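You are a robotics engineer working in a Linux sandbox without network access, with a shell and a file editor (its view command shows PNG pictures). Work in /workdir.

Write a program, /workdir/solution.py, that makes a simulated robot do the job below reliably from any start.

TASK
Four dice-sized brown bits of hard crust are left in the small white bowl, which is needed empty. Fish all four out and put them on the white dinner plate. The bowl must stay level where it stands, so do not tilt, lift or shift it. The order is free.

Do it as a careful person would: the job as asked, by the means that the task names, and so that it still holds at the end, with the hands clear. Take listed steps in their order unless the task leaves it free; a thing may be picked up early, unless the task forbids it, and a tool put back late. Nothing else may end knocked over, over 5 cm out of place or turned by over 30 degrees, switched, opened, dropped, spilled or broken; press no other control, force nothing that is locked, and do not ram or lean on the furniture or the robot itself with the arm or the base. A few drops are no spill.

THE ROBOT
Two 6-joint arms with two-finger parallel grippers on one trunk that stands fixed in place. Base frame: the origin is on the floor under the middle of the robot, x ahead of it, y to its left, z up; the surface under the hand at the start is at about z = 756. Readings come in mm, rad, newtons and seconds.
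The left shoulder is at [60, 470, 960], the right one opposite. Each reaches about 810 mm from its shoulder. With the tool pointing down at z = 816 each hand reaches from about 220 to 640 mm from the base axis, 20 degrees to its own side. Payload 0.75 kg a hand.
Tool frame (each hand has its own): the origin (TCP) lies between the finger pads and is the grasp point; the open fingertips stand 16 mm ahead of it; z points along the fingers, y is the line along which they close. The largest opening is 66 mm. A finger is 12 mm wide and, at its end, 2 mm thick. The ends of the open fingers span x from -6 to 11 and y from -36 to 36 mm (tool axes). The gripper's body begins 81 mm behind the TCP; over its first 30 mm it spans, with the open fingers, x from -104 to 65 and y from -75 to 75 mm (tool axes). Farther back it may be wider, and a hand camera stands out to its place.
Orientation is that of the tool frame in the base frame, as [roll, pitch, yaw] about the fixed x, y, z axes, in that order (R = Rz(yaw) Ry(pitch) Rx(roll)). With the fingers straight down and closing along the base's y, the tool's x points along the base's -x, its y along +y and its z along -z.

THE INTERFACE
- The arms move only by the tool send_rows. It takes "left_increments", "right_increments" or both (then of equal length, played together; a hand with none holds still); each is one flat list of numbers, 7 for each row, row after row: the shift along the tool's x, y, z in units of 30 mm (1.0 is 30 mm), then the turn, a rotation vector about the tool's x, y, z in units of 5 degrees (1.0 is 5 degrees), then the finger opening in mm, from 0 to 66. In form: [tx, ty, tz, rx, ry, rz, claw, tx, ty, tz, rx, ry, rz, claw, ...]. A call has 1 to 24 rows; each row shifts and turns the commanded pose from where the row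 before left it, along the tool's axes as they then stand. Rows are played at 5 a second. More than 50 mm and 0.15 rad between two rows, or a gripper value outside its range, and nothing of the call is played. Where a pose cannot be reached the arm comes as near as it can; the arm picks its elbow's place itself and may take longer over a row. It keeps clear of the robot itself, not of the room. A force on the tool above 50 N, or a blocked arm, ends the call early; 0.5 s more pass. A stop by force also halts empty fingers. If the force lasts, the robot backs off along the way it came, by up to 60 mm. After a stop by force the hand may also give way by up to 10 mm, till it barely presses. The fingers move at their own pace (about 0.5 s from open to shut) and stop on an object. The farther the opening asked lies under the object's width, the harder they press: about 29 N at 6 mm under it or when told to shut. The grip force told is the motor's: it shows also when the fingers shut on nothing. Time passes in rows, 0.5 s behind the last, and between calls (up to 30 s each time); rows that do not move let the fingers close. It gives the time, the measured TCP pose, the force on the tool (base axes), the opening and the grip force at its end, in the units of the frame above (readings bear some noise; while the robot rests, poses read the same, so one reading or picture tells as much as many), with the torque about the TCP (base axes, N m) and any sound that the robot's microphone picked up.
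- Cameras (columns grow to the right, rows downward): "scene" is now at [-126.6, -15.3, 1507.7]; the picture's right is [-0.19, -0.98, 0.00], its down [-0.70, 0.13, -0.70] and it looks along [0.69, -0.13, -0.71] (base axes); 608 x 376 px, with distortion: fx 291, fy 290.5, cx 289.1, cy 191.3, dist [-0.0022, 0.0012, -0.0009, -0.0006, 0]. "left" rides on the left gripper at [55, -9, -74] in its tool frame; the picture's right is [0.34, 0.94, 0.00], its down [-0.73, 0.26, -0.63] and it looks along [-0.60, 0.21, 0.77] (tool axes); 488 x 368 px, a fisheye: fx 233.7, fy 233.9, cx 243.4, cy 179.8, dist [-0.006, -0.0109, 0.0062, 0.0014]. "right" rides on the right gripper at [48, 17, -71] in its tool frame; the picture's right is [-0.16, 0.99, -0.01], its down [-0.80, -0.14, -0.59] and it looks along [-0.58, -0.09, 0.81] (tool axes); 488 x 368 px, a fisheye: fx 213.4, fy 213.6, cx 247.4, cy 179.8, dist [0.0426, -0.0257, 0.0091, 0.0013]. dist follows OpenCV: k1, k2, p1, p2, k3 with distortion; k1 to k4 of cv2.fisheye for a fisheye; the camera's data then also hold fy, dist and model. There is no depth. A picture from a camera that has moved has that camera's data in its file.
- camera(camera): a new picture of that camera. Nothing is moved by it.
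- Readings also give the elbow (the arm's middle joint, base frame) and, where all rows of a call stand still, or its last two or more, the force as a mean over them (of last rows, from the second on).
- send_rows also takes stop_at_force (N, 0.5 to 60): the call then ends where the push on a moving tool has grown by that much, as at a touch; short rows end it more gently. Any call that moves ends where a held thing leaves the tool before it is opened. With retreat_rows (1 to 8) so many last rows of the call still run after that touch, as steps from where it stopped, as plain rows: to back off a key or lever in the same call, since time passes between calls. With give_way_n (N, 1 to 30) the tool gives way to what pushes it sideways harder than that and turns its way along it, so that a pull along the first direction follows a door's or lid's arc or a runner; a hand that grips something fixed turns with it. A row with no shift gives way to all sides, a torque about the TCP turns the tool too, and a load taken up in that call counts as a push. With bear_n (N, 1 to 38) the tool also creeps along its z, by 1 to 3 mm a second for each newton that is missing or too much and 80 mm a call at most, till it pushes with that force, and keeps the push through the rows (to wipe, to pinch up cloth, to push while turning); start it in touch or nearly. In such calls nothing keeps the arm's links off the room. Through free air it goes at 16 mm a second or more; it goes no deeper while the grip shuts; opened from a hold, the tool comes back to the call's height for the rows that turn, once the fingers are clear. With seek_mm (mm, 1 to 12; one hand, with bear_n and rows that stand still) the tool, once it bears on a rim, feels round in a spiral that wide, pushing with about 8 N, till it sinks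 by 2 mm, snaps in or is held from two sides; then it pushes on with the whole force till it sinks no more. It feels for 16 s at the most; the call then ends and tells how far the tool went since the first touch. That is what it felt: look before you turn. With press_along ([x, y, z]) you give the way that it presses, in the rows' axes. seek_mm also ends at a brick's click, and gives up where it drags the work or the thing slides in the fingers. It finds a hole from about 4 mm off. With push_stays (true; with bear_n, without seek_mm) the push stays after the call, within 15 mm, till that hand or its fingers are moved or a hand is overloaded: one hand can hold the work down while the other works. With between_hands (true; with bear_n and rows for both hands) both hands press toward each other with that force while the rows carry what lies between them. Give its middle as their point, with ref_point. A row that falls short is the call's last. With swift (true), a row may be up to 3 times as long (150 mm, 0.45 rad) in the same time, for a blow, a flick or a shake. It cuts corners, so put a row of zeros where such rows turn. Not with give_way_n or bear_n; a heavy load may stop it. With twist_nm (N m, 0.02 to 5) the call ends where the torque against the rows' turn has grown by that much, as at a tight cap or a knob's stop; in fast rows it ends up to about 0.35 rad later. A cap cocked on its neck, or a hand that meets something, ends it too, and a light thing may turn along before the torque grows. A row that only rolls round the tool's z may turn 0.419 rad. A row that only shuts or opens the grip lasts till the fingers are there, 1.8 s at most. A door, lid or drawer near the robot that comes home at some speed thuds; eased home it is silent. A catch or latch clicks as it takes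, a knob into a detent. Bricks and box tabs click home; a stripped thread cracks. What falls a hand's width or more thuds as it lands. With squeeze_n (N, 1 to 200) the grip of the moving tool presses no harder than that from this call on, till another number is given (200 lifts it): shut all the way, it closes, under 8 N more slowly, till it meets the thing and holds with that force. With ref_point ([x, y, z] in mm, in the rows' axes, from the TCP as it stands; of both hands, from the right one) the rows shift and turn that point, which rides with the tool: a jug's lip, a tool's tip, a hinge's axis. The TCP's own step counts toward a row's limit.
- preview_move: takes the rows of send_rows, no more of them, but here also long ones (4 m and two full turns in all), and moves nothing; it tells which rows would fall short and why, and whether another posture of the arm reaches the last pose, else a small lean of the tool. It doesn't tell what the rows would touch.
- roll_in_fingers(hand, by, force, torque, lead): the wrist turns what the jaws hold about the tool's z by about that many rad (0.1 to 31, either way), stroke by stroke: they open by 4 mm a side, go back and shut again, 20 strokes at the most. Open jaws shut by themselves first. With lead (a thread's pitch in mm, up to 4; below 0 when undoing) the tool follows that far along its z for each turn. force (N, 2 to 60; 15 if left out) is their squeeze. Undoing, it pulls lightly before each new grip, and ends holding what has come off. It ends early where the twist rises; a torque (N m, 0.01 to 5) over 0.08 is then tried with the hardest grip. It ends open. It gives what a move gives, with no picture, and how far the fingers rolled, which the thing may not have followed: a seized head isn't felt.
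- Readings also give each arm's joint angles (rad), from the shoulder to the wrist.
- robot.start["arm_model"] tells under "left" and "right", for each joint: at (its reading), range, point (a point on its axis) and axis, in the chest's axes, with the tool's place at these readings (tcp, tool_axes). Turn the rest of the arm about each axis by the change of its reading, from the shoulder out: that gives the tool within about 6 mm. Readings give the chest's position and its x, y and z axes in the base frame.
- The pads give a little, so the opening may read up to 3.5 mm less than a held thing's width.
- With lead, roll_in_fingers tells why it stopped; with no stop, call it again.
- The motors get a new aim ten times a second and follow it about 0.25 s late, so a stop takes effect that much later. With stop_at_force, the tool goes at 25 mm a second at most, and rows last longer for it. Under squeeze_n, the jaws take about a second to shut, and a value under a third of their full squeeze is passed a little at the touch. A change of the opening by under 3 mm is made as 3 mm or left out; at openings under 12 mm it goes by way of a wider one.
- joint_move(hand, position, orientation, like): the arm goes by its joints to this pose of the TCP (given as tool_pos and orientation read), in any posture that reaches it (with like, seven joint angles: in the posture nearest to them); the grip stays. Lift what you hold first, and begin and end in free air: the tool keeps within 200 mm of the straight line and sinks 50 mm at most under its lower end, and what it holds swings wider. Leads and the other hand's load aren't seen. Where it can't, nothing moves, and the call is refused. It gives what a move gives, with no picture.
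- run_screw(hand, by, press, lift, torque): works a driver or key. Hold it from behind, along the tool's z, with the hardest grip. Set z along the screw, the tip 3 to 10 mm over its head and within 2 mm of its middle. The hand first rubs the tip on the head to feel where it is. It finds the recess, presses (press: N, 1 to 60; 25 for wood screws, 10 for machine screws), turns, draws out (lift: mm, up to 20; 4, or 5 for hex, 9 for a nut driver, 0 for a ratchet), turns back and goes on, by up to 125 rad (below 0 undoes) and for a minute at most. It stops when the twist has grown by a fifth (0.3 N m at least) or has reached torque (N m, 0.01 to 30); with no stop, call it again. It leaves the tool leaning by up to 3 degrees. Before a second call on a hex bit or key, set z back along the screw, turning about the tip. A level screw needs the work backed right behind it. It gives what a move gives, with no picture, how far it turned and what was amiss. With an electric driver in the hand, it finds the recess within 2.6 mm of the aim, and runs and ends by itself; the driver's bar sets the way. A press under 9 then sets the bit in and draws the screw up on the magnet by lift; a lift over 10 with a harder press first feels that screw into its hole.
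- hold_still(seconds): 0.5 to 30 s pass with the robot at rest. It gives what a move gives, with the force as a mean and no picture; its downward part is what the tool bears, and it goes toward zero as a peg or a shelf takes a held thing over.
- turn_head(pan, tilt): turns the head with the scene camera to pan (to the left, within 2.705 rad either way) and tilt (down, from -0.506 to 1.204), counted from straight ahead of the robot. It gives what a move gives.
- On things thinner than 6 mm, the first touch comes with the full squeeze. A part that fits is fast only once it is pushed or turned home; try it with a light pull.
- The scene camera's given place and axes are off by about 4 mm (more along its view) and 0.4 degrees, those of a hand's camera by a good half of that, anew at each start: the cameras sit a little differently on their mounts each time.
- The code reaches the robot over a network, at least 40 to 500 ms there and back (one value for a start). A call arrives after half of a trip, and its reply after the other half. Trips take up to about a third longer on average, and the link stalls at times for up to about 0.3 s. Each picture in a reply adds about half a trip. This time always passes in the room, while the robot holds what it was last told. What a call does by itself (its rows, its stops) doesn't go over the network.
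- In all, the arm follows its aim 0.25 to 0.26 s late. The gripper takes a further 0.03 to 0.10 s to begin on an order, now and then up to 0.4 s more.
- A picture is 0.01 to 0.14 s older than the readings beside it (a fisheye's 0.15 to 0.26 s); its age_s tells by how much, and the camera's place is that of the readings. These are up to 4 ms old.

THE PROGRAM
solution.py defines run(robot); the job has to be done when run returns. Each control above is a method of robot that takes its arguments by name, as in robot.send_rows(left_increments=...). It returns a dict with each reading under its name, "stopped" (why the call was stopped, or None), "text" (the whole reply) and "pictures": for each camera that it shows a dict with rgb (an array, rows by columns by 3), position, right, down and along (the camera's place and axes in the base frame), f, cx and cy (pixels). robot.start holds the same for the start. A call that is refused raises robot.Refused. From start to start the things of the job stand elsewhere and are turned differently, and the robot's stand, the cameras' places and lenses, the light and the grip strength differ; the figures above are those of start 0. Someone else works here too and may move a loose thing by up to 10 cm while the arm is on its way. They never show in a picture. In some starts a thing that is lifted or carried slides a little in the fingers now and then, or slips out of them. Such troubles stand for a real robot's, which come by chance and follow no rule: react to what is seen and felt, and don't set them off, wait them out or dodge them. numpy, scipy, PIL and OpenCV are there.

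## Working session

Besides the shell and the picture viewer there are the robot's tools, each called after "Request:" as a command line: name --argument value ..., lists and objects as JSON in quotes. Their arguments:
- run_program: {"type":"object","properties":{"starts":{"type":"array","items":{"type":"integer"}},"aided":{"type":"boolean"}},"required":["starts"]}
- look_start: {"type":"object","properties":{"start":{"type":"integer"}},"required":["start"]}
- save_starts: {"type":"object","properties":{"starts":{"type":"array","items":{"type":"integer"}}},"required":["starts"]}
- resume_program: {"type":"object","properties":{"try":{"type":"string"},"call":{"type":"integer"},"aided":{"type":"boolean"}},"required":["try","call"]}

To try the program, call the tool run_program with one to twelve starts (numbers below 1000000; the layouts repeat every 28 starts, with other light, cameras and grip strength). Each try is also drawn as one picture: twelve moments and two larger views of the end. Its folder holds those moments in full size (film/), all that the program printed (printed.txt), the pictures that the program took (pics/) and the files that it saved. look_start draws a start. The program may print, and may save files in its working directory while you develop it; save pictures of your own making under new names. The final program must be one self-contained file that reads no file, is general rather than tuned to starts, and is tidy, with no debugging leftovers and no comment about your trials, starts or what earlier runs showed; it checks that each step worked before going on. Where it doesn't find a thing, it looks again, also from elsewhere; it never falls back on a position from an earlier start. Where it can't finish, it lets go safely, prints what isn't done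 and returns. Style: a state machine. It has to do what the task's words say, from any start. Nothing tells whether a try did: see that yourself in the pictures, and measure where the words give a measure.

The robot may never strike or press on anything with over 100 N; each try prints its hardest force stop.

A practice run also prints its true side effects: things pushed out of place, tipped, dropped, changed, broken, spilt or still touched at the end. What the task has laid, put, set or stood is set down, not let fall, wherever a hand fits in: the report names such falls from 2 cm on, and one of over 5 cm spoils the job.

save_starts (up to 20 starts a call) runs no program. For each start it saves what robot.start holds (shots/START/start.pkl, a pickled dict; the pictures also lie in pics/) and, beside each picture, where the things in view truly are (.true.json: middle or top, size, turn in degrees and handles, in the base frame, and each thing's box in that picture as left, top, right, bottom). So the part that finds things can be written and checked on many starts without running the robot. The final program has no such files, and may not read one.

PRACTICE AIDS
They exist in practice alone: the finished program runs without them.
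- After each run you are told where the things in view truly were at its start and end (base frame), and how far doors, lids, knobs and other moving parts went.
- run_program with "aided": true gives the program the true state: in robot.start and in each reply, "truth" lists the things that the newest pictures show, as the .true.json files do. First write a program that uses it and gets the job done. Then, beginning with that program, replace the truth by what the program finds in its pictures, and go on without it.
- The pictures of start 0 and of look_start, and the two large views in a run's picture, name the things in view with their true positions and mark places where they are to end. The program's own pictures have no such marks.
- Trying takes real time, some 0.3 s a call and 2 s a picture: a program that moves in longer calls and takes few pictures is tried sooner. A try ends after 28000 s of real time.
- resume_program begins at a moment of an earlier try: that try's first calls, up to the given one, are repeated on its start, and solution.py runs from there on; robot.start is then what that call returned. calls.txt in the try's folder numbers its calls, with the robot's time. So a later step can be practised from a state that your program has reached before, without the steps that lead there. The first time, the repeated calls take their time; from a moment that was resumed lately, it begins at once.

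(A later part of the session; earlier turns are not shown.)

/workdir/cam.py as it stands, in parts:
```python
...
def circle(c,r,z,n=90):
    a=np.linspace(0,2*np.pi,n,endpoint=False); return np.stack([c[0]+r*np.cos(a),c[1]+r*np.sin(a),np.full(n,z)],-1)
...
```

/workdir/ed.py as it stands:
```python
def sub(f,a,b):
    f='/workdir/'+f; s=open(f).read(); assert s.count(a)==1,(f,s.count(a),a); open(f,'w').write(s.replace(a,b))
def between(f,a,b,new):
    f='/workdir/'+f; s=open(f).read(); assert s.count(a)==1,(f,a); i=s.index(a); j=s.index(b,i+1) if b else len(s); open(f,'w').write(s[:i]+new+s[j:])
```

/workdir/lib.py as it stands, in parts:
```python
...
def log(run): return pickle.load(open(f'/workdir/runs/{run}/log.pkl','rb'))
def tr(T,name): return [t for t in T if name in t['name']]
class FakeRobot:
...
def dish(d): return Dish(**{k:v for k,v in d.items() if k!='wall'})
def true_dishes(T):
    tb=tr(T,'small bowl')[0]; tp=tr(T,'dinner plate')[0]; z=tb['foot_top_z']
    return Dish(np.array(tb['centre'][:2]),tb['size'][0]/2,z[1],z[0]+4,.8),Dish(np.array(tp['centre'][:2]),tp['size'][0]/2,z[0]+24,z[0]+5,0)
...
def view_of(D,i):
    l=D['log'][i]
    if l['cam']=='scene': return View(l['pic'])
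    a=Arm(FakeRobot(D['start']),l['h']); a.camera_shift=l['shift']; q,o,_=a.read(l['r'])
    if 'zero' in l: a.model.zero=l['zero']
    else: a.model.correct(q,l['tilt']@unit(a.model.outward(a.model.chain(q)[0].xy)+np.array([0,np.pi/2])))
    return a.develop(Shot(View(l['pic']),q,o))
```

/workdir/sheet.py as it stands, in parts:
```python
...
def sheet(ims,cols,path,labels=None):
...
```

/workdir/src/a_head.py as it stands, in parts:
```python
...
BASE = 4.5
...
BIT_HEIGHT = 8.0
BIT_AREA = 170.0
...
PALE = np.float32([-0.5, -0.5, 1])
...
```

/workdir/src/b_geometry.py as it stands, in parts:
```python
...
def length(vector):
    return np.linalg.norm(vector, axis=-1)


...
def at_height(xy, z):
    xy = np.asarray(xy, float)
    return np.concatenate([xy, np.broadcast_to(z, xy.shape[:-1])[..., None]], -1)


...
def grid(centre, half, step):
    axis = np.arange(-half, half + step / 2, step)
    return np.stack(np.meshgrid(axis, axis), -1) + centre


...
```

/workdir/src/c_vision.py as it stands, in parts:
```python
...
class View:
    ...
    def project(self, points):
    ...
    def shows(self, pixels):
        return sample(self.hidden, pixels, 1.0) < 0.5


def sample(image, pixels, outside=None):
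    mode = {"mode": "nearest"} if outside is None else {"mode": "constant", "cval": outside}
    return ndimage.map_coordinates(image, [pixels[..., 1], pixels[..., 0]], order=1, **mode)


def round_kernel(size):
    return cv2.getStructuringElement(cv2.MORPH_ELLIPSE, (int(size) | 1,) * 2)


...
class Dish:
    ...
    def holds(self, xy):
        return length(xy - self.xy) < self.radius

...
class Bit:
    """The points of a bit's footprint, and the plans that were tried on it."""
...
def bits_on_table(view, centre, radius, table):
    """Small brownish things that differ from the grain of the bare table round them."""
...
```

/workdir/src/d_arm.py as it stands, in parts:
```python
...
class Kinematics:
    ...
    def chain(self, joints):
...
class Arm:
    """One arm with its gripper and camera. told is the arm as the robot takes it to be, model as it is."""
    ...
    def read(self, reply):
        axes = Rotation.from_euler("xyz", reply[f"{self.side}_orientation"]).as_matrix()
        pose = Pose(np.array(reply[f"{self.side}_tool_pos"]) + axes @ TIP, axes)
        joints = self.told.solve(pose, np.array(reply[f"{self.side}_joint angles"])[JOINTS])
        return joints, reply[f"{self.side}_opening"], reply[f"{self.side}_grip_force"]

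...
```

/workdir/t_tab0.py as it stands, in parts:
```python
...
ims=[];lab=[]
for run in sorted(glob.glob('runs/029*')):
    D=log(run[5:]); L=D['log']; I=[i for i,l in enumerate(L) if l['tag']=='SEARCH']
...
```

View /tmp/s.png

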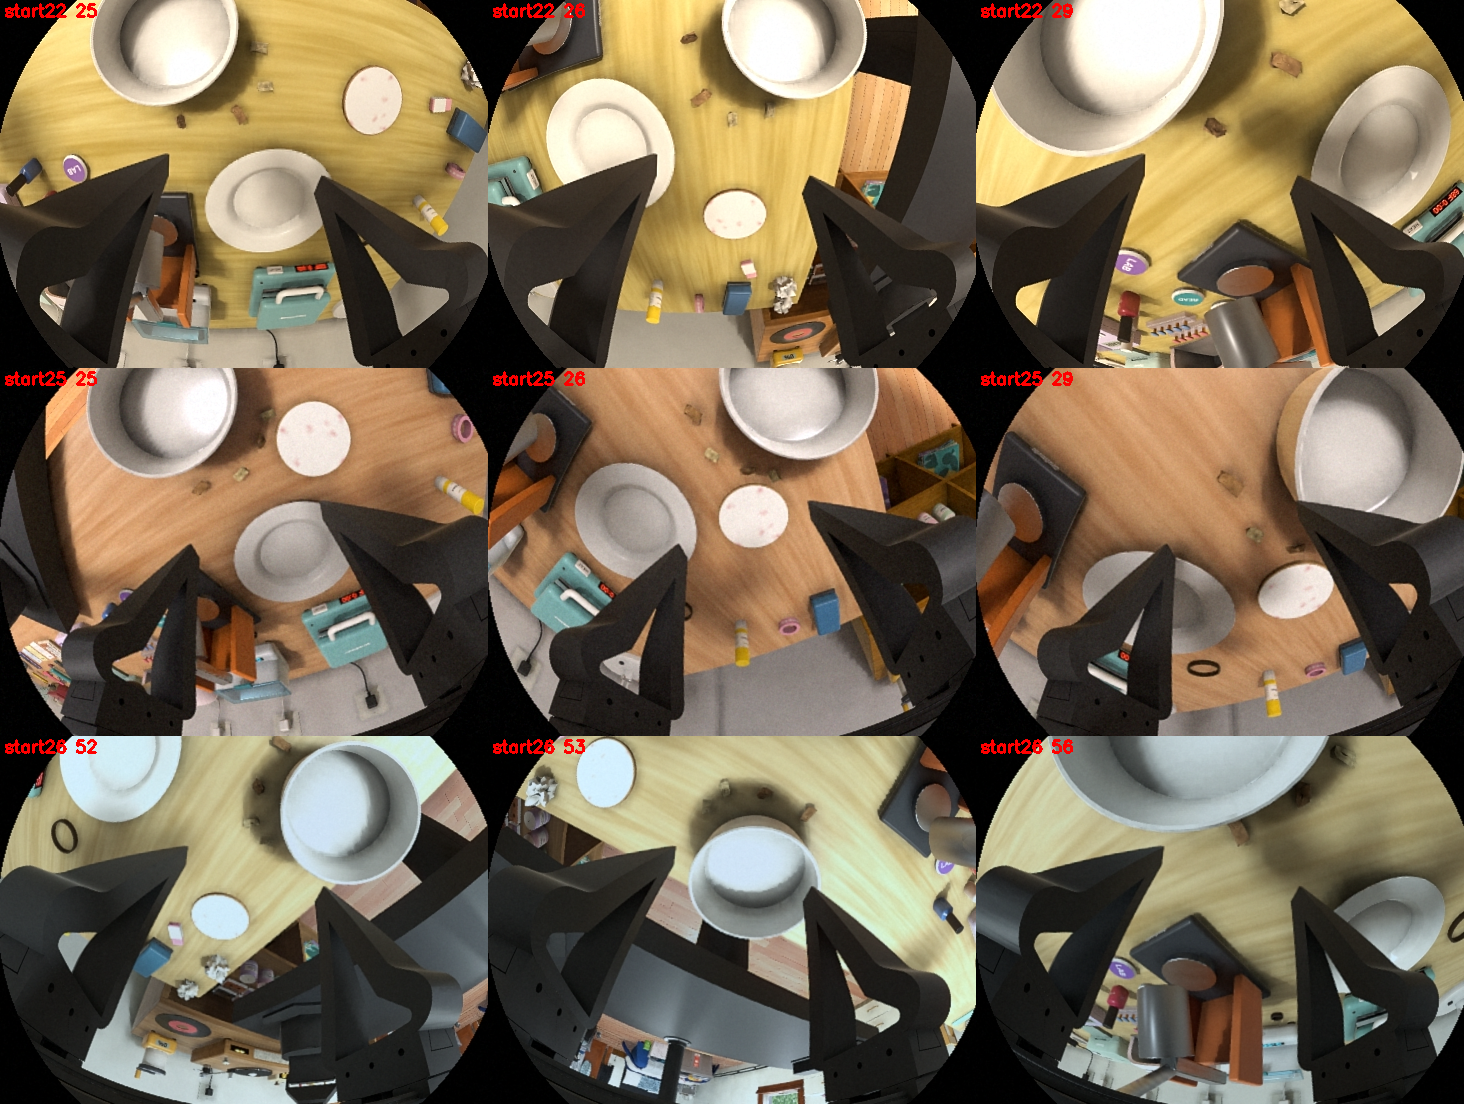

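```bash
cd /workdir && cat > e.py <<'E'
from ed import *
between('src/c_vision.py','def bits_on_table(',None,'''def bits_on_table(view, centre, radius, table):
    """Small brownish things that differ from the grain of the bare table round them."""
    xy = grid(centre, radius + 30, 1.0)
    pixels = view.project(at_height(xy, table + BIT_HEIGHT / 2))
    colour = np.stack([sample(view.colour[..., k], pixels) for k in range(3)], -1)
    tint, seen = colour - colour.mean(2, keepdims=True), view.shows(pixels)
    if seen.sum() < 2000:
        return []
    tinted = tint[seen][tint[seen] @ PALE < np.median(tint[seen] @ PALE)]
    wood = np.median(tinted, axis=0)
    foreign = ~seen | (length(tint - wood) > 0.45 * length(wood))
    bare = ~ndimage.binary_dilation(ndimage.binary_opening(foreign, round_kernel(19)), round_kernel(9))
    if bare.sum() < 2000:
        return []
    nearest = ndimage.distance_transform_edt(~bare, return_distances=False, return_indices=True)
    grain = cv2.GaussianBlur(colour - cv2.medianBlur(np.uint8(45 * colour[tuple(nearest)]), 41) / 45, (0, 0), 1)
    usual = grain[bare][length(grain[bare]) < np.percentile(length(grain[bare]), 85)]
    grain -= usual.mean(0)
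    oddness = np.sqrt((grain @ np.linalg.inv(np.cov(usual.T) + 1e-5 * np.eye(3)) * grain).sum(2)) * bare
    level = ndimage.uniform_filter(oddness, 7)
    mask = ndimage.binary_fill_holes(oddness > np.clip(0.5 * ndimage.maximum_filter(level, 11), 3.2, 7))
    labels, count = ndimage.label(ndimage.binary_opening(mask, round_kernel(5)))
    view.dbg = colour, oddness, bare, labels
    bits = []
    for label in range(1, count + 1):
        patch = labels == label
        if 0.3 < patch.sum() / BIT_AREA < 2.5:
            gap = ndimage.distance_transform_edt(~patch)
            ring = (gap > 3) & (gap < 7)
            bit = Bit(xy[patch])
            bit.info = (patch.sum(), bare[ring].mean(), foreign[ring].mean(), np.median(oddness[patch]), np.percentile(oddness[ring], 75),
                        np.median(oddness[patch]) / (np.percentile(oddness[ring], 75)+1e-3), np.median(length(tint[patch] - wood)), np.median(grain[patch]), np.median(tint[patch] @ PALE)/(wood@PALE))
            if length(bit.xy - centre) < radius:
                bits.append(bit)
    return bits
''')
E
python e.py; cat > t_tab.py <<'E'
from lib import *
ims=[];lab=[];T=[];F=[];miss=0
for run in sorted(glob.glob('runs/029*')):
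    D=log(run[5:]); L=D['log']; I=[i for i,l in enumerate(L) if l['tag']=='SEARCH']
    C={tuple(t['centre'][:2]) for i in I for t in tr(L[i]['truth'],'crumb')}; C=np.array(list(C)); tb=[t for i in I for t in tr(L[i]['truth'],'small bowl')][0]
    for k,i in enumerate(I):
        v=view_of(D,i); b=dish(L[i]['bowl']); p=dish(L[i]['plate']); c=C+b.xy-tb['centre'][:2]; z=b.floor-BASE
        a=Arm(FakeRobot(D['start']),L[i]['h']); a.model.zero=L[i]['zero']; xy=a.model.chain(a.read(L[i]['r'])[0])[0].xy
        cen,rad=(c.mean(0),140) if k<3 else (xy,50)
        t0=time.time(); bits=[x for x in bits_on_table(v,cen,rad,z) if not(b.holds(x.xy) or p.holds(x.xy))]; dt=time.time()-t0
        col,odd,bare,labels=v.dbg
        im=np.uint8(np.clip(np.exp(col)-8,0,255)).copy(); im2=np.uint8(np.clip(odd*16,0,255))[...,None].repeat(3,2).copy(); im2[~bare]=(0,0,90); im2[...,0][labels>0]=255
        for x in bits:
            ok=length(c-x.xy).min()<11; lo,br=np.sqrt(12*np.linalg.eigvalsh(np.cov(x.points.T)))[::-1]
            (T if ok else F).append([*getattr(x,'info',()),lo,br]); cv2.circle(im,tuple(np.int32(x.xy-cen+rad+30)),16,(0,255,0) if ok else (255,0,0),1)
        m=sum(length(q-cen)<rad-15 and v.shows(v.project(at_height(q,z)[None]))[0] and not any(length(x.xy-q)<11 for x in bits) for q in c); miss+=m
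        if k in(0,1,4): ims+=[cv2.resize(x,(240,240),interpolation=cv2.INTER_AREA) for x in(im,im2)]; lab+=[f'{run[14:]} {i} m{m}','']
np.set_printoptions(precision=2); print(len(T),len(F),miss,dt)
for X in(T,F):
    if X: print(np.percentile(X,[0,10,50,90,100],axis=0))
sheet(ims,6,'/tmp/s.png',lab)
E
python t_tab.py
```

```text
56 78 4 0.027115821838378906
[[ 66.     0.68   0.     4.45   1.38   1.69   0.01  -0.54   0.63  11.06   5.19]
 [145.5    0.87   0.     5.64   1.84   2.46   0.02  -0.38   0.82  15.19  10.06]
 [251.5    1.     0.     9.51   2.44   3.78   0.08  -0.21   1.    18.82  12.93]
 [368.     1.     0.    14.53   3.65   6.04   0.13  -0.07   1.18  25.01  16.41]
 [410.     1.     0.15  24.03   4.79   7.28   0.23   0.04   1.45  32.44  18.32]]
[[ 59.     0.52   0.     3.48   1.49   0.99   0.    -0.26   0.61   8.7    5.07]
 [ 82.7    0.64   0.     3.64   1.95   1.29   0.01  -0.15   0.92  11.02   6.26]
 [128.5    1.     0.     4.2    2.58   1.66   0.03   0.08   1.01  15.91   8.16]
 [228.     1.     0.17   6.19   3.52   2.75   0.07   0.16   1.13  23.48  11.69]
 [409.     1.     0.21  11.37   6.06   4.33   0.11   0.21   1.26  55.32  13.99]]
```

View /tmp/s.png

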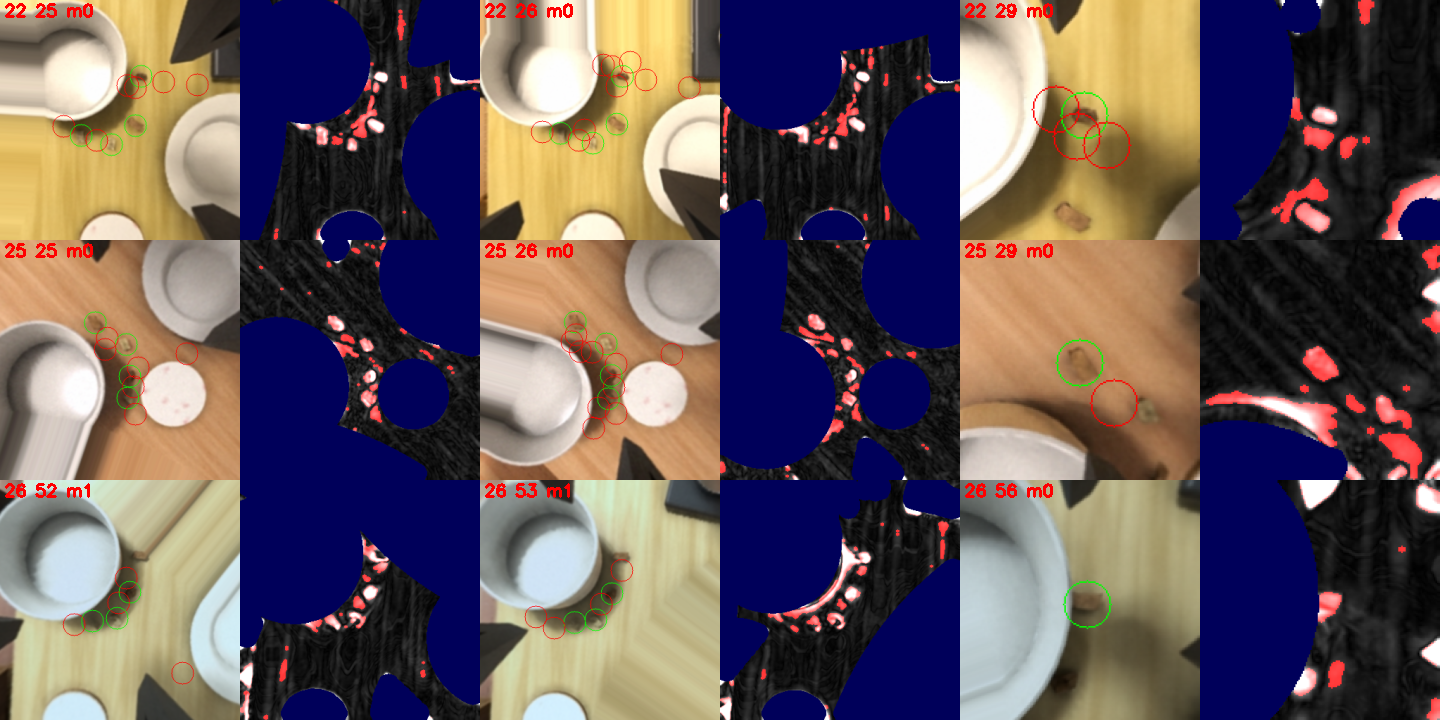

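```bash
cd /workdir && cat > e.py <<'E'
from ed import *
between('src/c_vision.py','def bits_on_table(',None,'''def bits_on_table(view, centre, radius, table):
    """Small brownish things that stand out from the grain of the bare table round them."""
    xy = grid(centre, radius + 30, 1.0)
    pixels = view.project(at_height(xy, table + BIT_HEIGHT / 2))
    colour = np.stack([sample(view.colour[..., k], pixels) for k in range(3)], -1)
    tint, seen = colour - colour.mean(2, keepdims=True), view.shows(pixels)
    if seen.sum() < 10 * BIT_AREA:
        return []
    wood = np.median(tint[seen & (tint @ PALE <= np.median(tint[seen] @ PALE))], axis=0)
    foreign = ndimage.binary_opening(length(tint - wood) > 0.45 * length(wood), round_kernel(19))
    bare = ~ndimage.binary_dilation(foreign | ~seen, round_kernel(7))
    if bare.sum() < 10 * BIT_AREA:
        return []
    nearest = ndimage.distance_transform_edt(~bare, return_distances=False, return_indices=True)
    grain = cv2.GaussianBlur(colour - cv2.medianBlur(np.uint8(45 * colour[tuple(nearest)] + 0.5), 41) / 45, (0, 0), 1)
    usual = grain[bare & (length(grain) <= np.percentile(length(grain[bare]), 85))]
    oddness = bare * np.sqrt((grain @ np.linalg.inv(np.cov(usual.T) + 1e-5 * np.eye(3)) * grain).sum(2))
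    oddness[grain.mean(2) > 0.03] /= 2
    peak = ndimage.maximum_filter(ndimage.uniform_filter(oddness, 7), 11)
    mask = ndimage.binary_fill_holes(oddness > np.clip(0.55 * peak, 3.2, 9))
    labels, count = ndimage.label(ndimage.binary_opening(mask, round_kernel(5)))
    view.dbg = colour, oddness, bare, labels
    bits = []
    for patch in (labels == label for label in range(1, count + 1)):
        bit, ring = Bit(xy[patch]), np.abs(ndimage.distance_transform_edt(~patch) - 5) < 2
        small = 0.4 < patch.sum() / BIT_AREA < 2.4 and length(bit.points - bit.xy).max() < 16
        alone = bare[ring].mean() > 0.65 and np.median(oddness[patch]) > np.percentile(oddness[ring], 75) + 2.4
        if small and alone and np.median(length(tint[patch] - wood)) < 0.3 and length(bit.xy - centre) < radius:
            bit.info = (patch.sum(), bare[ring].mean(), np.median(oddness[patch]), np.percentile(oddness[ring], 75), np.median(length(tint[patch] - wood)), np.median(grain[patch]), np.median(tint[patch] @ PALE)/(wood@PALE))
            bits.append(bit)
    return bits
''')
E
python e.py; python t_tab.py; cat > t_tab2.py <<'E'
from lib import *
ims=[];lab=[];F=[];n=0
for run in sorted(glob.glob('runs/02[3-8]*')):
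    try: D=log(run[5:])
    except Exception: continue
    L=D['log']; I=[i for i,l in enumerate(L) if l['tag']=='CHECK_BOWL'][:2]+[i for i,l in enumerate(L) if l['tag']=='CHECK_PLATE'][:2]
    for i in I:
        v=view_of(D,i); b=dish(L[i]['bowl']); p=dish(L[i]['plate']); z=b.floor-BASE; cen=(b.xy+p.xy)/2; n+=1
        for x in bits_on_table(v,cen,190,z):
            if b.holds(x.xy) or p.holds(x.xy): continue
            lo,br=np.sqrt(12*np.linalg.eigvalsh(np.cov(x.points.T)))[::-1]; F.append([*x.info,lo,br])
            u=np.int32(x.xy-cen+220); ims.append(cv2.resize(np.uint8(np.clip(np.exp(v.dbg[0])-8,0,255))[u[1]-30:u[1]+30,u[0]-30:u[0]+30],(110,110))); lab.append(f'{run[14:]} {i}')
np.set_printoptions(precision=2); print(n,len(F)); print(np.percentile(F,[0,10,50,90,100],axis=0))
sheet(ims[:60],12,'/tmp/s.png',lab[:60])
E
python t_tab2.py
```

```text
51 4 9 0.025360822677612305
[[ 78.     0.76   4.86   1.16   0.02  -0.58   0.64  11.93   5.86]
 [125.     0.95   5.8    1.7    0.03  -0.44   0.77  13.04   9.29]
 [212.     1.    10.09   2.15   0.09  -0.23   1.    17.15  11.59]
 [317.     1.    15.47   2.98   0.16  -0.13   1.21  23.86  15.05]
 [374.     1.    25.78   3.99   0.22  -0.03   1.56  26.17  19.29]]
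[[ 99.     0.65   4.39   1.95   0.01  -0.17   1.03  15.28   6.72]
 [105.3    0.65   4.78   2.04   0.02  -0.16   1.04  15.28   7.02]
 [155.5    0.83   5.78   2.42   0.05  -0.13   1.07  17.89   7.77]
 [200.8    1.     6.55   3.01   0.06  -0.1    1.08  25.15   9.38]
 [205.     1.     6.84   3.19   0.06  -0.09   1.09  27.15  10.05]]
98 84
[[ 74.     0.65   4.02   1.24   0.01  -0.67   0.4    9.3    4.69]
 [ 81.     0.66   4.35   1.61   0.02  -0.55   0.89  11.46   6.29]
 [165.     0.69  11.4    2.15   0.03  -0.18   1.01  18.34   9.06]
 [244.5    1.    23.91   3.12   0.09  -0.09   1.15  23.54  11.91]
 [293.     1.    37.35   5.54   0.24   0.28   1.25  26.82  13.67]]
```

View /tmp/s.png

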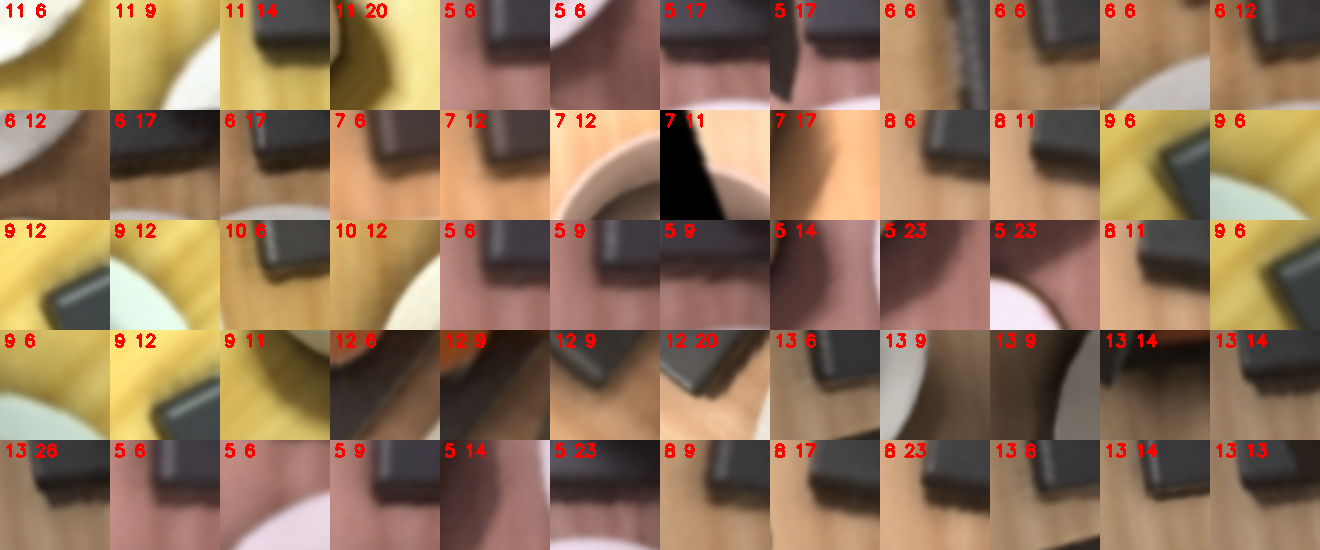

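```bash
cd /workdir && cat > e.py <<'E'
from ed import *
sub('src/c_vision.py','bare[ring].mean() > 0.65','bare[ring].mean() > 0.85')
sub('src/c_vision.py','''    view.dbg = colour''','''    detail = length(colour - cv2.GaussianBlur(colour, (0, 0), 3))
    view.dbg = colour''')
sub('src/c_vision.py','bit.info = (patch.sum(),','bit.info = (detail[patch].mean(), detail[patch].mean()/np.median(detail[bare]), patch.sum(),')
E
python e.py; python t_tab.py; python t_tab2.py
```

```text
48 2 12 0.02844095230102539
[[  0.09   3.96  78.     0.91   4.86   1.16   0.02  -0.58   0.64  11.93   5.86]
 [  0.11   4.98 121.1    1.     5.78   1.7    0.03  -0.44   0.75  12.98   9.13]
 [  0.18   7.27 207.5    1.     9.96   2.2    0.09  -0.23   0.99  17.11  11.6 ]
 [  0.26  11.05 307.9    1.    15.59   3.     0.16  -0.13   1.2   23.48  15.2 ]
 [  0.32  14.18 374.     1.    25.78   3.99   0.22  -0.03   1.56  26.17  19.29]]
[[  0.07   3.31 120.     1.     5.69   2.59   0.04  -0.13   1.06  15.28   7.73]
 [  0.07   3.34 128.5    1.     5.71   2.65   0.04  -0.12   1.06  16.46   7.74]
 [  0.07   3.46 162.5    1.     5.78   2.89   0.05  -0.11   1.07  21.21   7.77]
 [  0.08   3.58 196.5    1.     5.84   3.13   0.05  -0.09   1.07  25.96   7.81]
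 [  0.08   3.61 205.     1.     5.86   3.19   0.05  -0.09   1.08  27.15   7.82]]
98 11
[[  0.03   2.    74.     0.86   4.02   1.28   0.03  -0.14   0.79  11.38   5.72]
 [  0.04   2.53  85.     1.     4.33   1.59   0.04  -0.14   0.89  13.29   6.26]
 [  0.05   2.91 156.     1.     5.13   1.83   0.05  -0.1    1.12  18.77   7.23]
 [  0.06   4.28 237.     1.     5.7    2.14   0.09  -0.08   1.18  23.69  10.36]
 [  0.06   4.55 248.     1.     6.24   2.64   0.09  -0.08   1.19  23.83  11.89]]
```

```bash
cd /workdir && cat gs.sh; ./gs.sh 026 | sed -E 's/ f[+-][0-9]+ e[-0-9,]+//; s/ \^[-+][0-9.]+//g; s/ v[-+][0-9.]+//g; s/ >[-+][0-9.]+//g' | cut -c1-130; ./gs.sh 029 | sed -E 's/ f[+-][0-9]+ e[-0-9,]+//; s/ \^[-+][0-9.]+//g; s/ v[-+][0-9.]+//g; s/ >[-+][0-9.]+//g'| cut -c1-130
```

```text
#!/bin/bash
for d in runs/$1*; do echo $d; grep -h ' G ' $d/trace.txt | sed 's/^ *[0-9.]* G //'; done
runs/026_start13
32s l6,0 w11/24 R6 c18x12 a-20 r25 $0(1) o12.2 o10.8 g4 t13 o10.8 g4 =10.8 ok B1
102s l0,0 w13/26 R18 c17x12 a-14 r6 $1(4)(1) o15.0(1) o7.3 g11 t6(1) o7.0 g6(1) =6.6 ok B4
162s l17,6 w15/25 R5 r34 $5 o16.1 o11.2 g4 o11.2 g4 =11.2 ok 
236s l0,-17 w13/0 R8 c21x12 a4 r33 $6(2) z+8.6 F-6 r32(1) =0.0 raked B1
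261s l3,-9 w12/22 R5 c21x12 a-4 r31 $5(2)(1) o12.6 o10.5 g5 o10.5 g4 =10.5 ok B1
runs/026_start14
43s l11,3 w12/22 R6 c24x13 a-5 r24 $2(3) o12.9 o11.5 g4 o11.5 g3 =11.5 ok B3
102s l-11,-3 w13/23 R6 c18x12 a5 r20 $2 o14.8 o10.0 g3(1) o8.5 g3 =8.5 ok B1
170s l20,-3 w12/25 R6 c20x12 a-15 r38 $2(2) o13.7 o10.4 g8 t3(1) o10.4 g8 =10.4 ok B3
230s l0,-23 w12/0 R4 c18x12 a-58 r37 $8(1) z+6.5 F-9 r13(1) =0.0 raked B2
258s l-3,0 w10/23 R7 c18x12 a-21 r11 $0 o12.9(1) o10.4 g5(1) o10.4 g5 =10.4 ok B2
runs/026_start15
32s l11,0 w11/24 R6 c24x13 a-3 r24 $1 o12.4 o11.4 g5 o11.4 g5 =11.4 ok B0
96s l-3,-20 w12/0 R6 c19x13 a-10 r30 $6(1)(3) z+5.4 F-6 r17(1) =0.0 raked B5
125s l-6,-3 w11/24 R6 c19x13 a1 r14 $1(1) o13.1 o8.9 g13(1) =4.7(1) FAIL B1
160s l-6,-3 w11/24 R7 c19x13 a1 r13 $8(1)(1) o12.2 o10.6 g5(1) =3.6(1) FAIL B2
196s l0,-14 w14/0 R9 c19x13 a-15 r19 $6(1)(1) z+2.8 F-7 r11 =0.0 raked B2
225s l29,9 w11/18 R4 c18x12 a-4 r40 $11(1) o12.4(2) o7.2 g10 t3(1) =2.9(5) FAIL B7
264s l-3,0 w11/24 R6 c19x13 a2 r9 $0 o12.7(1) o11.3 g4(1) o6.5 g21(2) =4.0(31) FAIL B29
300s l3,0 w18/28 R6 c19x13 a80 r12 $6(1) o19.6 o17.0 g3(1) o17.0 g3(1) =17.0 ok B1
345s l0,-23 w11/0 R6 c20x12 a0 r31 $6 z+4.1 F-8 r6(1) =0.0 raked B1
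377s l23,-3 w13/23 R1 c18x12 a10 r46 $14(4)(1) o14.8 o10.1 g4(1) o10.1 g5 =10.1 ok B4
441s l0,0 w13/26 R8 c20x12 a7 r7 $11(3) o13.7 o10.1 g8(1) o10.1 g8 =10.1 ok B3
runs/026_start16
30s l11,-3 w11/24 R5 c17x11 a3 r25 $1(3)(1) o12.6 o7.5 g16(2) o7.2 g15(1) =7.0 ok B1
86s l20,-3 w14/27 R5 c24x13 a-16 r35 $2(1)(1) o16.0 o11.5 g6 t3(4) o11.5 g6 =11.5 ok B4
139s l23,9 w11/21 R7 c17x11 a-6 r36 $7(1) o13.0 o9.1 g13 t3(1) o5.9 g3(12) =5.8 ok B14
201s l26,3 w16/29 R5 c19x11 a36 r40 $9(1) o17.0(3) o14.1 g3 t71(1) o12.6 g4 =12.6 ok B4
runs/026_start17
29s l6,-6 w12/22 R5 c20x12 a-11 r25 $3(2) o12.9 o10.9 g4(1) o10.9 g4 =10.9 ok B3
93s l0,20 w11/0 R5 c17x11 a-7 r34 $6(1) z+6.6 F-7 r12 =0.0 raked B1
121s l0,0 w10/23 R8 c17x11 a-13 r11 $0(1) o12.8 o8.8 g16 t4(1) o8.7 g16 =8.7 ok B0
175s l-3,-20 w13/0 R6 c17x12 a-14 r31 $6(1) z+5.1 F-6 r9(1) =0.0 raked B3
201s l0,0 w11/24 R9 c17x12 a1 r8 $0 o13.2 =8.5(1) FAIL B1
233s l0,0 w12/25 R11 c17x12 a-4 r6 $7(1) o13.2 o10.0 g5(1) o9.8 g4 =9.8 ok B1
296s l29,-3 w18/28 R5 c23x13 a-43 r44 $10 o19.9 o13.2 g4 o12.9 g3 =12.9 ok B0
runs/026_start18
29s l6,0 w11/24 R6 c17x11 a-2 r19 $0(1) o13.2 o9.2 g12(1) o6.9 g26(4) =6.9 ok B5
89s l17,-3 w11/21 R5 c19x11 a-14 r30 $2(1)(2) o12.5 o10.6 g6 o10.6 g6 =10.6 ok B3
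164s l11,-3 w13/26 R5 c23x12 a-7 r23 $1(1) o13.9 o11.2 g4 o11.2 g5 =11.2 ok B1
218s l0,17 w9/0 R7 c17x11 a-18 r29 $6(1) z+5.9 F-8 r13 =0.0 raked B1
245s l-3,0 w10/23 R8 c17x11 a-22 r12 $0(1) o12.2 o9.2 g15 o9.2 g15 =9.2 ok B1
runs/026_start19
33s l3,0 w10/23 R6 c17x11 a-20 r22 $0(1) o12.5 o16.5 o13.2 g3 o11.2 g5 =11.2 ok B1
102s l9,3 w12/25 R7 c18x12 a1 r22 $1(1) o13.9 o7.9 g5 t3(1) o8.4 g5 =8.4 ok B1
180s l-14,-3 w12/25 R6 c23x13 a-1 r22 $1(4)(1) o13.4 o11.0 g6 o11.0 g6 =11.0 ok B5
238s l26,3 w17/27 R7 c20x12 a32 r36 $7 o18.0 o9.2 g21(1) o9.2 g21 =9.2 ok B1
runs/026_start20
37s l14,3 w11/24 R5 c17x11 a-7 r28 $2(1) o12.9 o8.7 g14 o8.7 g14 =9.2 ok B1
110s l14,-3 w13/26 R6 c24x13 a-11 r32 $1(1) o14.0 o12.0 g3 o12.0 g3 =3.9 FAIL B1
149s l0,0 w9/22 R10 c24x13 a-7 r6 $0(1) o13.1 t74 o5.3 g30 t91(3) o6.0 g4 =5.8 ok B4
237s l20,3 w14/27 R5 c21x13 a-5 r37 $2 o15.6 o11.3 g6(1) o11.3 g6 =11.3 ok B1
299s l29,0 w12/25 R7 c19x12 a-2 r41 $3 o14.0 o9.9 g6 t7(1) o9.9 g6 =9.9 ok B1
runs/029_start22
28s l9,0 w12/25 R7 c19x11 a-7 r23 $1(1) o12.6 o10.2 g3 o10.2 g3 =10.2 ok B1
78s l23,-3 w11/24 R5 c17x11 a-26 r34 $3 o14.1 o9.6 g6(1) o9.6 g6 =9.6 ok B1
129s l17,3 w15/28 R6 c23x13 a11 r33 $2 o15.0 o12.9 g3(1) o12.9 g3 =12.9 ok B1
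173s l0,-20 w14/0 R7 c19x13 a-7 r29 $6 z+4.9 F-6 r14 =0.0 raked B0
198s l0,0 w18/31 R6 c19x13 a86 r16 $1(1) o18.6 o17.1 g6 o16.8 g5(1) =16.8 ok B1
runs/029_start25
27s l0,0 w11/24 R10 c19x12 a-14 r21 $0(1) o14.2 o10.1 g6(1) o10.1 g6(1) =10.1 ok B1
76s l20,-3 w14/27 R6 c24x13 a-13 r37 $2 o16.5 o11.6 g5 o11.6 g6 =11.6 ok B0
138s l11,-3 w13/26 R5 c19x11 a8 r27 $1(1) o12.9 o10.4 g3(1) o10.4 g3 =10.4 ok B1
181s l9,3 w17/30 R6 c18x12 a-85 r25 $6 o17.9 o15.6 g6 t4 o15.6 g5 =15.6 ok B0
runs/029_start26
32s l0,0 w11/24 R7 c19x11 a-9 r21 $0(1) o11.3 o9.9 g5 o9.9 g6 =9.9 ok B1
88s l17,0 w12/25 R6 c23x12 a-0 r35 $1 o14.8 o10.4 g22(1) o10.7 g6 =11.3 ok B1
150s l26,-3 w12/25 R5 c19x12 a-5 r40 $4(1) o12.5 o10.7 g5(1) o10.7 g5(1) =10.7 ok B1
197s l20,-3 w17/27 R5 c17x11 a59 r42 $11 o20.0 o15.4 g4(1) o9.9 g10 =3.8(21) FAIL B21
237s l23,0 w11/24 R6 c17x11 a-5 r45 $7(1) o11.6 =7.2(1) FAIL B0
276s l0,-20 w15/0 R4 c17x11 a-89 r45 $14(2) z+6.6 F-8 r45 =0.0 raked B2
303s l0,-20 w15/0 R3 c17x11 a83 r46 $21(1) z+6.3 F-8 r46 =0.0 raked B1
331s l26,0 w12/25 R6 c17x11 a-12 r48 $20 o12.2 =9.0(1) FAIL B1
370s l20,-11 w14/0 R2 c17x11 a27 r49 $31 z+5.3 F-8 r45 =0.0 raked B0
417s l0,-20 w15/0 R4 c17x11 a-83 r46 $33 z+8.7 F-9 r39 =0.0 raked B0
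446s l0,-20 w15/0 R4 c17x11 a-85 r39 $34(1) z+5.7 F-9 r9 =0.0 raked B1
484s l0,0 w17/30 R11 c17x11 a82 r11 $11 o20.0 o14.8 g5 o14.5 g4 =14.5 ok B0
```

```bash
cd /workdir && grep -h -B3 -A3 '!! ' runs/029_start26/trace.txt runs/026_start17/trace.txt | cut -c1-260; grep -h '!! ' runs/02[0-9]*/trace.txt | cut -c1-200; ls runs/029_start26 | head -20
```

```text
 218.2       g [380.7 183.9 779.4] [5.3, -6.1, -5.5] ([378, 175, 778], 148.0, 2, 17) [[340.0, 162.0]] o 15.1 3.0
 219.0       g [380.7 184.  779.5] [7.3, -9.4, -7.2] ([378, 175, 778], 148.0, 2, 17) [[340.0, 162.0]] o 15.1 2.2
 220.3       g [381.3 183.2 782.7] [4.4, -4.9, -6.4] ([381, 173, 779], 156.0, 5, 17) [[340.0, 162.0]] o 9.9 10.4
 221.7    !! stopped in row 2 (left hand): the held thing left the tool; the commanded pose is now the measured one {}
 221.7 G 197s l20,-3 w17/27 R5 c17x11 a59 r42 $11 f-1 e0,-2 ^+2.9 >+3.1 o20.0 v+0.2 >+0.0 o15.4 g4(1) ^+3.6 o9.9 g10 =3.8(21) FAIL B21
 221.7 RECOVER
 223.6       grip [378.7 183.1 787. ] [-3.3, 3.4, -0.6] ([404, 168, 778], -173.0, 0, 17) [[361.0, 164.0]] o 20.9 0.1
--
 256.6       g [408.1 175.1 779.4] [-6.3, 8.0, 7.6] ([404, 168, 778], -173.0, 0, 17) [[361.0, 163.0]] o 11.6 0.0
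 257.4       g [408.3 174.9 779.2] [-3.1, 4.8, 6.7] ([404, 168, 778], -173.0, 0, 17) [[361.0, 163.0]] o 11.6 0.1
 257.4 GRASP
 258.7    !! stopped in row 1 (left hand): the force on the tool passed its limit at 50 N (the readings are from after the stop); the commanded pose is now the measured one {}
 258.7 G 237s l23,0 w11/24 R6 c17x11 a-5 r45 $7 f-0 e1,-1 ^+1.9(1) >+3.2 o11.6 v+0.7 =7.2(1) FAIL B0
 258.7 RECOVER
 259.9       grip [408.3 174.  779.6] [-0.7, -1.6, -0.2] ([405, 168, 778], -179.0, 1, 17) [[361.0, 164.0]] o 15.1 0.1
--
 352.7       g [414.  172.9 779.5] [-1.9, 2.6, 6.6] ([410, 166, 778], -169.0, 1, 17) [[364.0, 163.0]] o 12.2 0.0
 353.5       g [414.1 172.8 779.2] [-6.5, 7.7, 9.3] ([410, 166, 778], -169.0, 1, 17) [[364.0, 163.0]] o 12.2 0.2
 353.5 GRASP
 354.4    !! stopped in row 1 (left hand): the force on the tool passed its limit at 50 N (the readings are from after the stop); the commanded pose is now the measured one {}
 354.4 G 331s l26,0 w12/25 R6 c17x11 a-12 r48 $20 f-0 e1,-0 ^+3.5 >+2.9 o12.2 v+0.6 =9.0(1) FAIL B1
 354.4 RECOVER
 355.2       grip [414.8 171.6 779.9] [4.2, -5.8, 0.5] ([410, 165, 778], 177.0, 1, 17) [[364.0, 164.0]] o 15.4 0.1
--
 219.4       g [337.7 162.5 771. ] [-0.8, 2.4, 5.3] ([340, 163, 773], -132.0, 0, 17) [[344.0, 156.0]] o 13.2 0.1
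 220.3       g [337.4 162.7 770.2] [-1.8, 1.1, 6.0] ([340, 163, 773], -132.0, 0, 17) [[344.0, 156.0]] o 13.2 0.1
 220.3 GRASP
 221.3    !! stopped in row 1 (left hand): the force on the tool passed its limit at 50 N (the readings are from after the stop); the commanded pose is now the measured one {}
 221.3 G 201s l0,0 w11/24 R9 c17x12 a1 r8 $0 f+0 e0,1 ^+2.6 >+2.8 o13.2 v+0.1 =8.5(1) FAIL B1
 221.3 RECOVER
 222.4       grip [339.1 161.9 772.1] [1.7, -1.3, 1.0] ([340, 162, 773], -136.0, 1, 17) [[343.0, 156.0]] o 15.8 0.1
 143.4    !! stopped in row 1 (left hand): the held thing left the tool; the commanded pose is now the measured one {}
 185.5    !! stopped in row 6 (left hand): the held thing left the tool; the commanded pose is now the measured one {}
 455.0    !! stopped in row 1 (left hand): the held thing left the tool; the commanded pose is now the measured one {}
 486.6    !! stopped in row 1 (left hand): the held thing left the tool; the commanded pose is now the measured one {}
 279.0    !! stopped in row 1 (right hand): the held thing left the tool; the commanded pose is now the measured one {}
 182.2    !! stopped in row 1 (left hand): the held thing left the tool; the commanded pose is now the measured one {}
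 223.6    !! stopped in row 1 (left hand): the held thing left the tool; the commanded pose is now the measured one {}
 228.3    !! stopped in row 4 (left hand): the force on the tool passed its limit at 50 N (the readings are from after the stop); the commanded pose is now the measured one {}
 230.6    !! stopped in row 4 (left hand): the force on the tool passed its limit at 50 N (the readings are from after the stop); the commanded pose is now the measured one {}
 232.7    !! stopped in row 4 (left hand): the force on the tool passed its limit at 50 N (the readings are from after the stop); the commanded pose is now the measured one {}
 331.0    !! stopped in row 1 (left hand): the held thing left the tool; the commanded pose is now the measured one {}
 381.8    !! stopped in row 1 (left hand): the held thing left the tool; the commanded pose is now the measured one {}
 480.6    !! stopped in row 1 (left hand): the held thing left the tool; the commanded pose is now the measured one {}
  43.1    !! stopped in row 1 (right hand): the force on the tool passed its limit at 50 N (the readings are from after the stop); the commanded pose is now the measured one {}
 211.2    !! stopped in row 1 (right hand): the force on the tool passed its limit at 50 N (the readings are from after the stop); the commanded pose is now the measured one {}
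 552.0    !! stopped in row 1 (left hand): the force on the tool passed its limit at 50 N (the readings are from after the stop); the commanded pose is now the measured one {}
 587.9    !! stopped in row 1 (left hand): the held thing left the tool; the commanded pose is now the measured one {}
 625.5    !! stopped in row 1 (left hand): the held thing left the tool; the commanded pose is now the measured one {}
 780.1    !! stopped in row 1 (left hand): the held thing left the tool; the commanded pose is now the measured one {}
 214.0    !! stopped in row 1 (left hand): the held thing left the tool; the commanded pose is now the measured one {}
 183.7    !! stopped in row 3 (left hand): the held thing left the tool; the commanded pose is now the measured one {}
 245.9    !! stopped in row 5 (left hand): the held thing left the tool; the commanded pose is now the measured one {}
 352.9    !! stopped in row 1 (left hand): the held thing left the tool; the commanded pose is now the measured one {}
 389.8    !! stopped in row 1 (left hand): the held thing left the tool; the commanded pose is now the measured one {}
  46.3    !! stopped in row 1 (left hand): the held thing left the tool; the commanded pose is now the measured one {}
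 260.3    !! stopped in row 1 (right hand): the force on the tool passed its limit at 50 N (the readings are from after the stop); the commanded pose is now the measured one {}
 314.5    !! stopped in row 1 (left hand): the held thing left the tool; the commanded pose is now the measured one {}
 344.6    !! stopped in row 2 (left hand): the held thing left the tool; the commanded pose is now the measured one {}
 147.5    !! stopped in row 1 (left hand): the held thing left the tool; the commanded pose is now the measured one {}
 182.4    !! stopped in row 1 (left hand): the held thing left the tool; the commanded pose is now the measured one {}
 246.7    !! stopped in row 1 (left hand): the held thing left the tool; the commanded pose is now the measured one {}
 284.7    !! stopped in row 1 (left hand): the held thing left the tool; the commanded pose is now the measured one {}
 331.4    !! stopped in row 8 (left hand): the held thing left the tool; the commanded pose is now the measured one {}
 221.3    !! stopped in row 1 (left hand): the force on the tool passed its limit at 50 N (the readings are from after the stop); the commanded pose is now the measured one {}
 137.2    !! stopped in row 6 (left hand): the held thing left the tool; the commanded pose is now the measured one {}
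 332.2    !! stopped in row 6 (left hand): the held thing left the tool; the commanded pose is now the measured one {}
  46.7    !! stopped in row 1 (right hand): the held thing left the tool; the commanded pose is now the measured one {}
 273.8    !! stopped in row 1 (left hand): the held thing left the tool; the commanded pose is now the measured one {}
 221.7    !! stopped in row 2 (left hand): the held thing left the tool; the commanded pose is now the measured one {}
 258.7    !! stopped in row 1 (left hand): the force on the tool passed its limit at 50 N (the readings are from after the stop); the commanded pose is now the measured one {}
 354.4    !! stopped in row 1 (left hand): the force on the tool passed its limit at 50 N (the readings are from after the stop); the commanded pose is now the measured one {}
calls.txt
film
film.png
log.pkl
pics
printed.txt
solution.py
trace.txt
```

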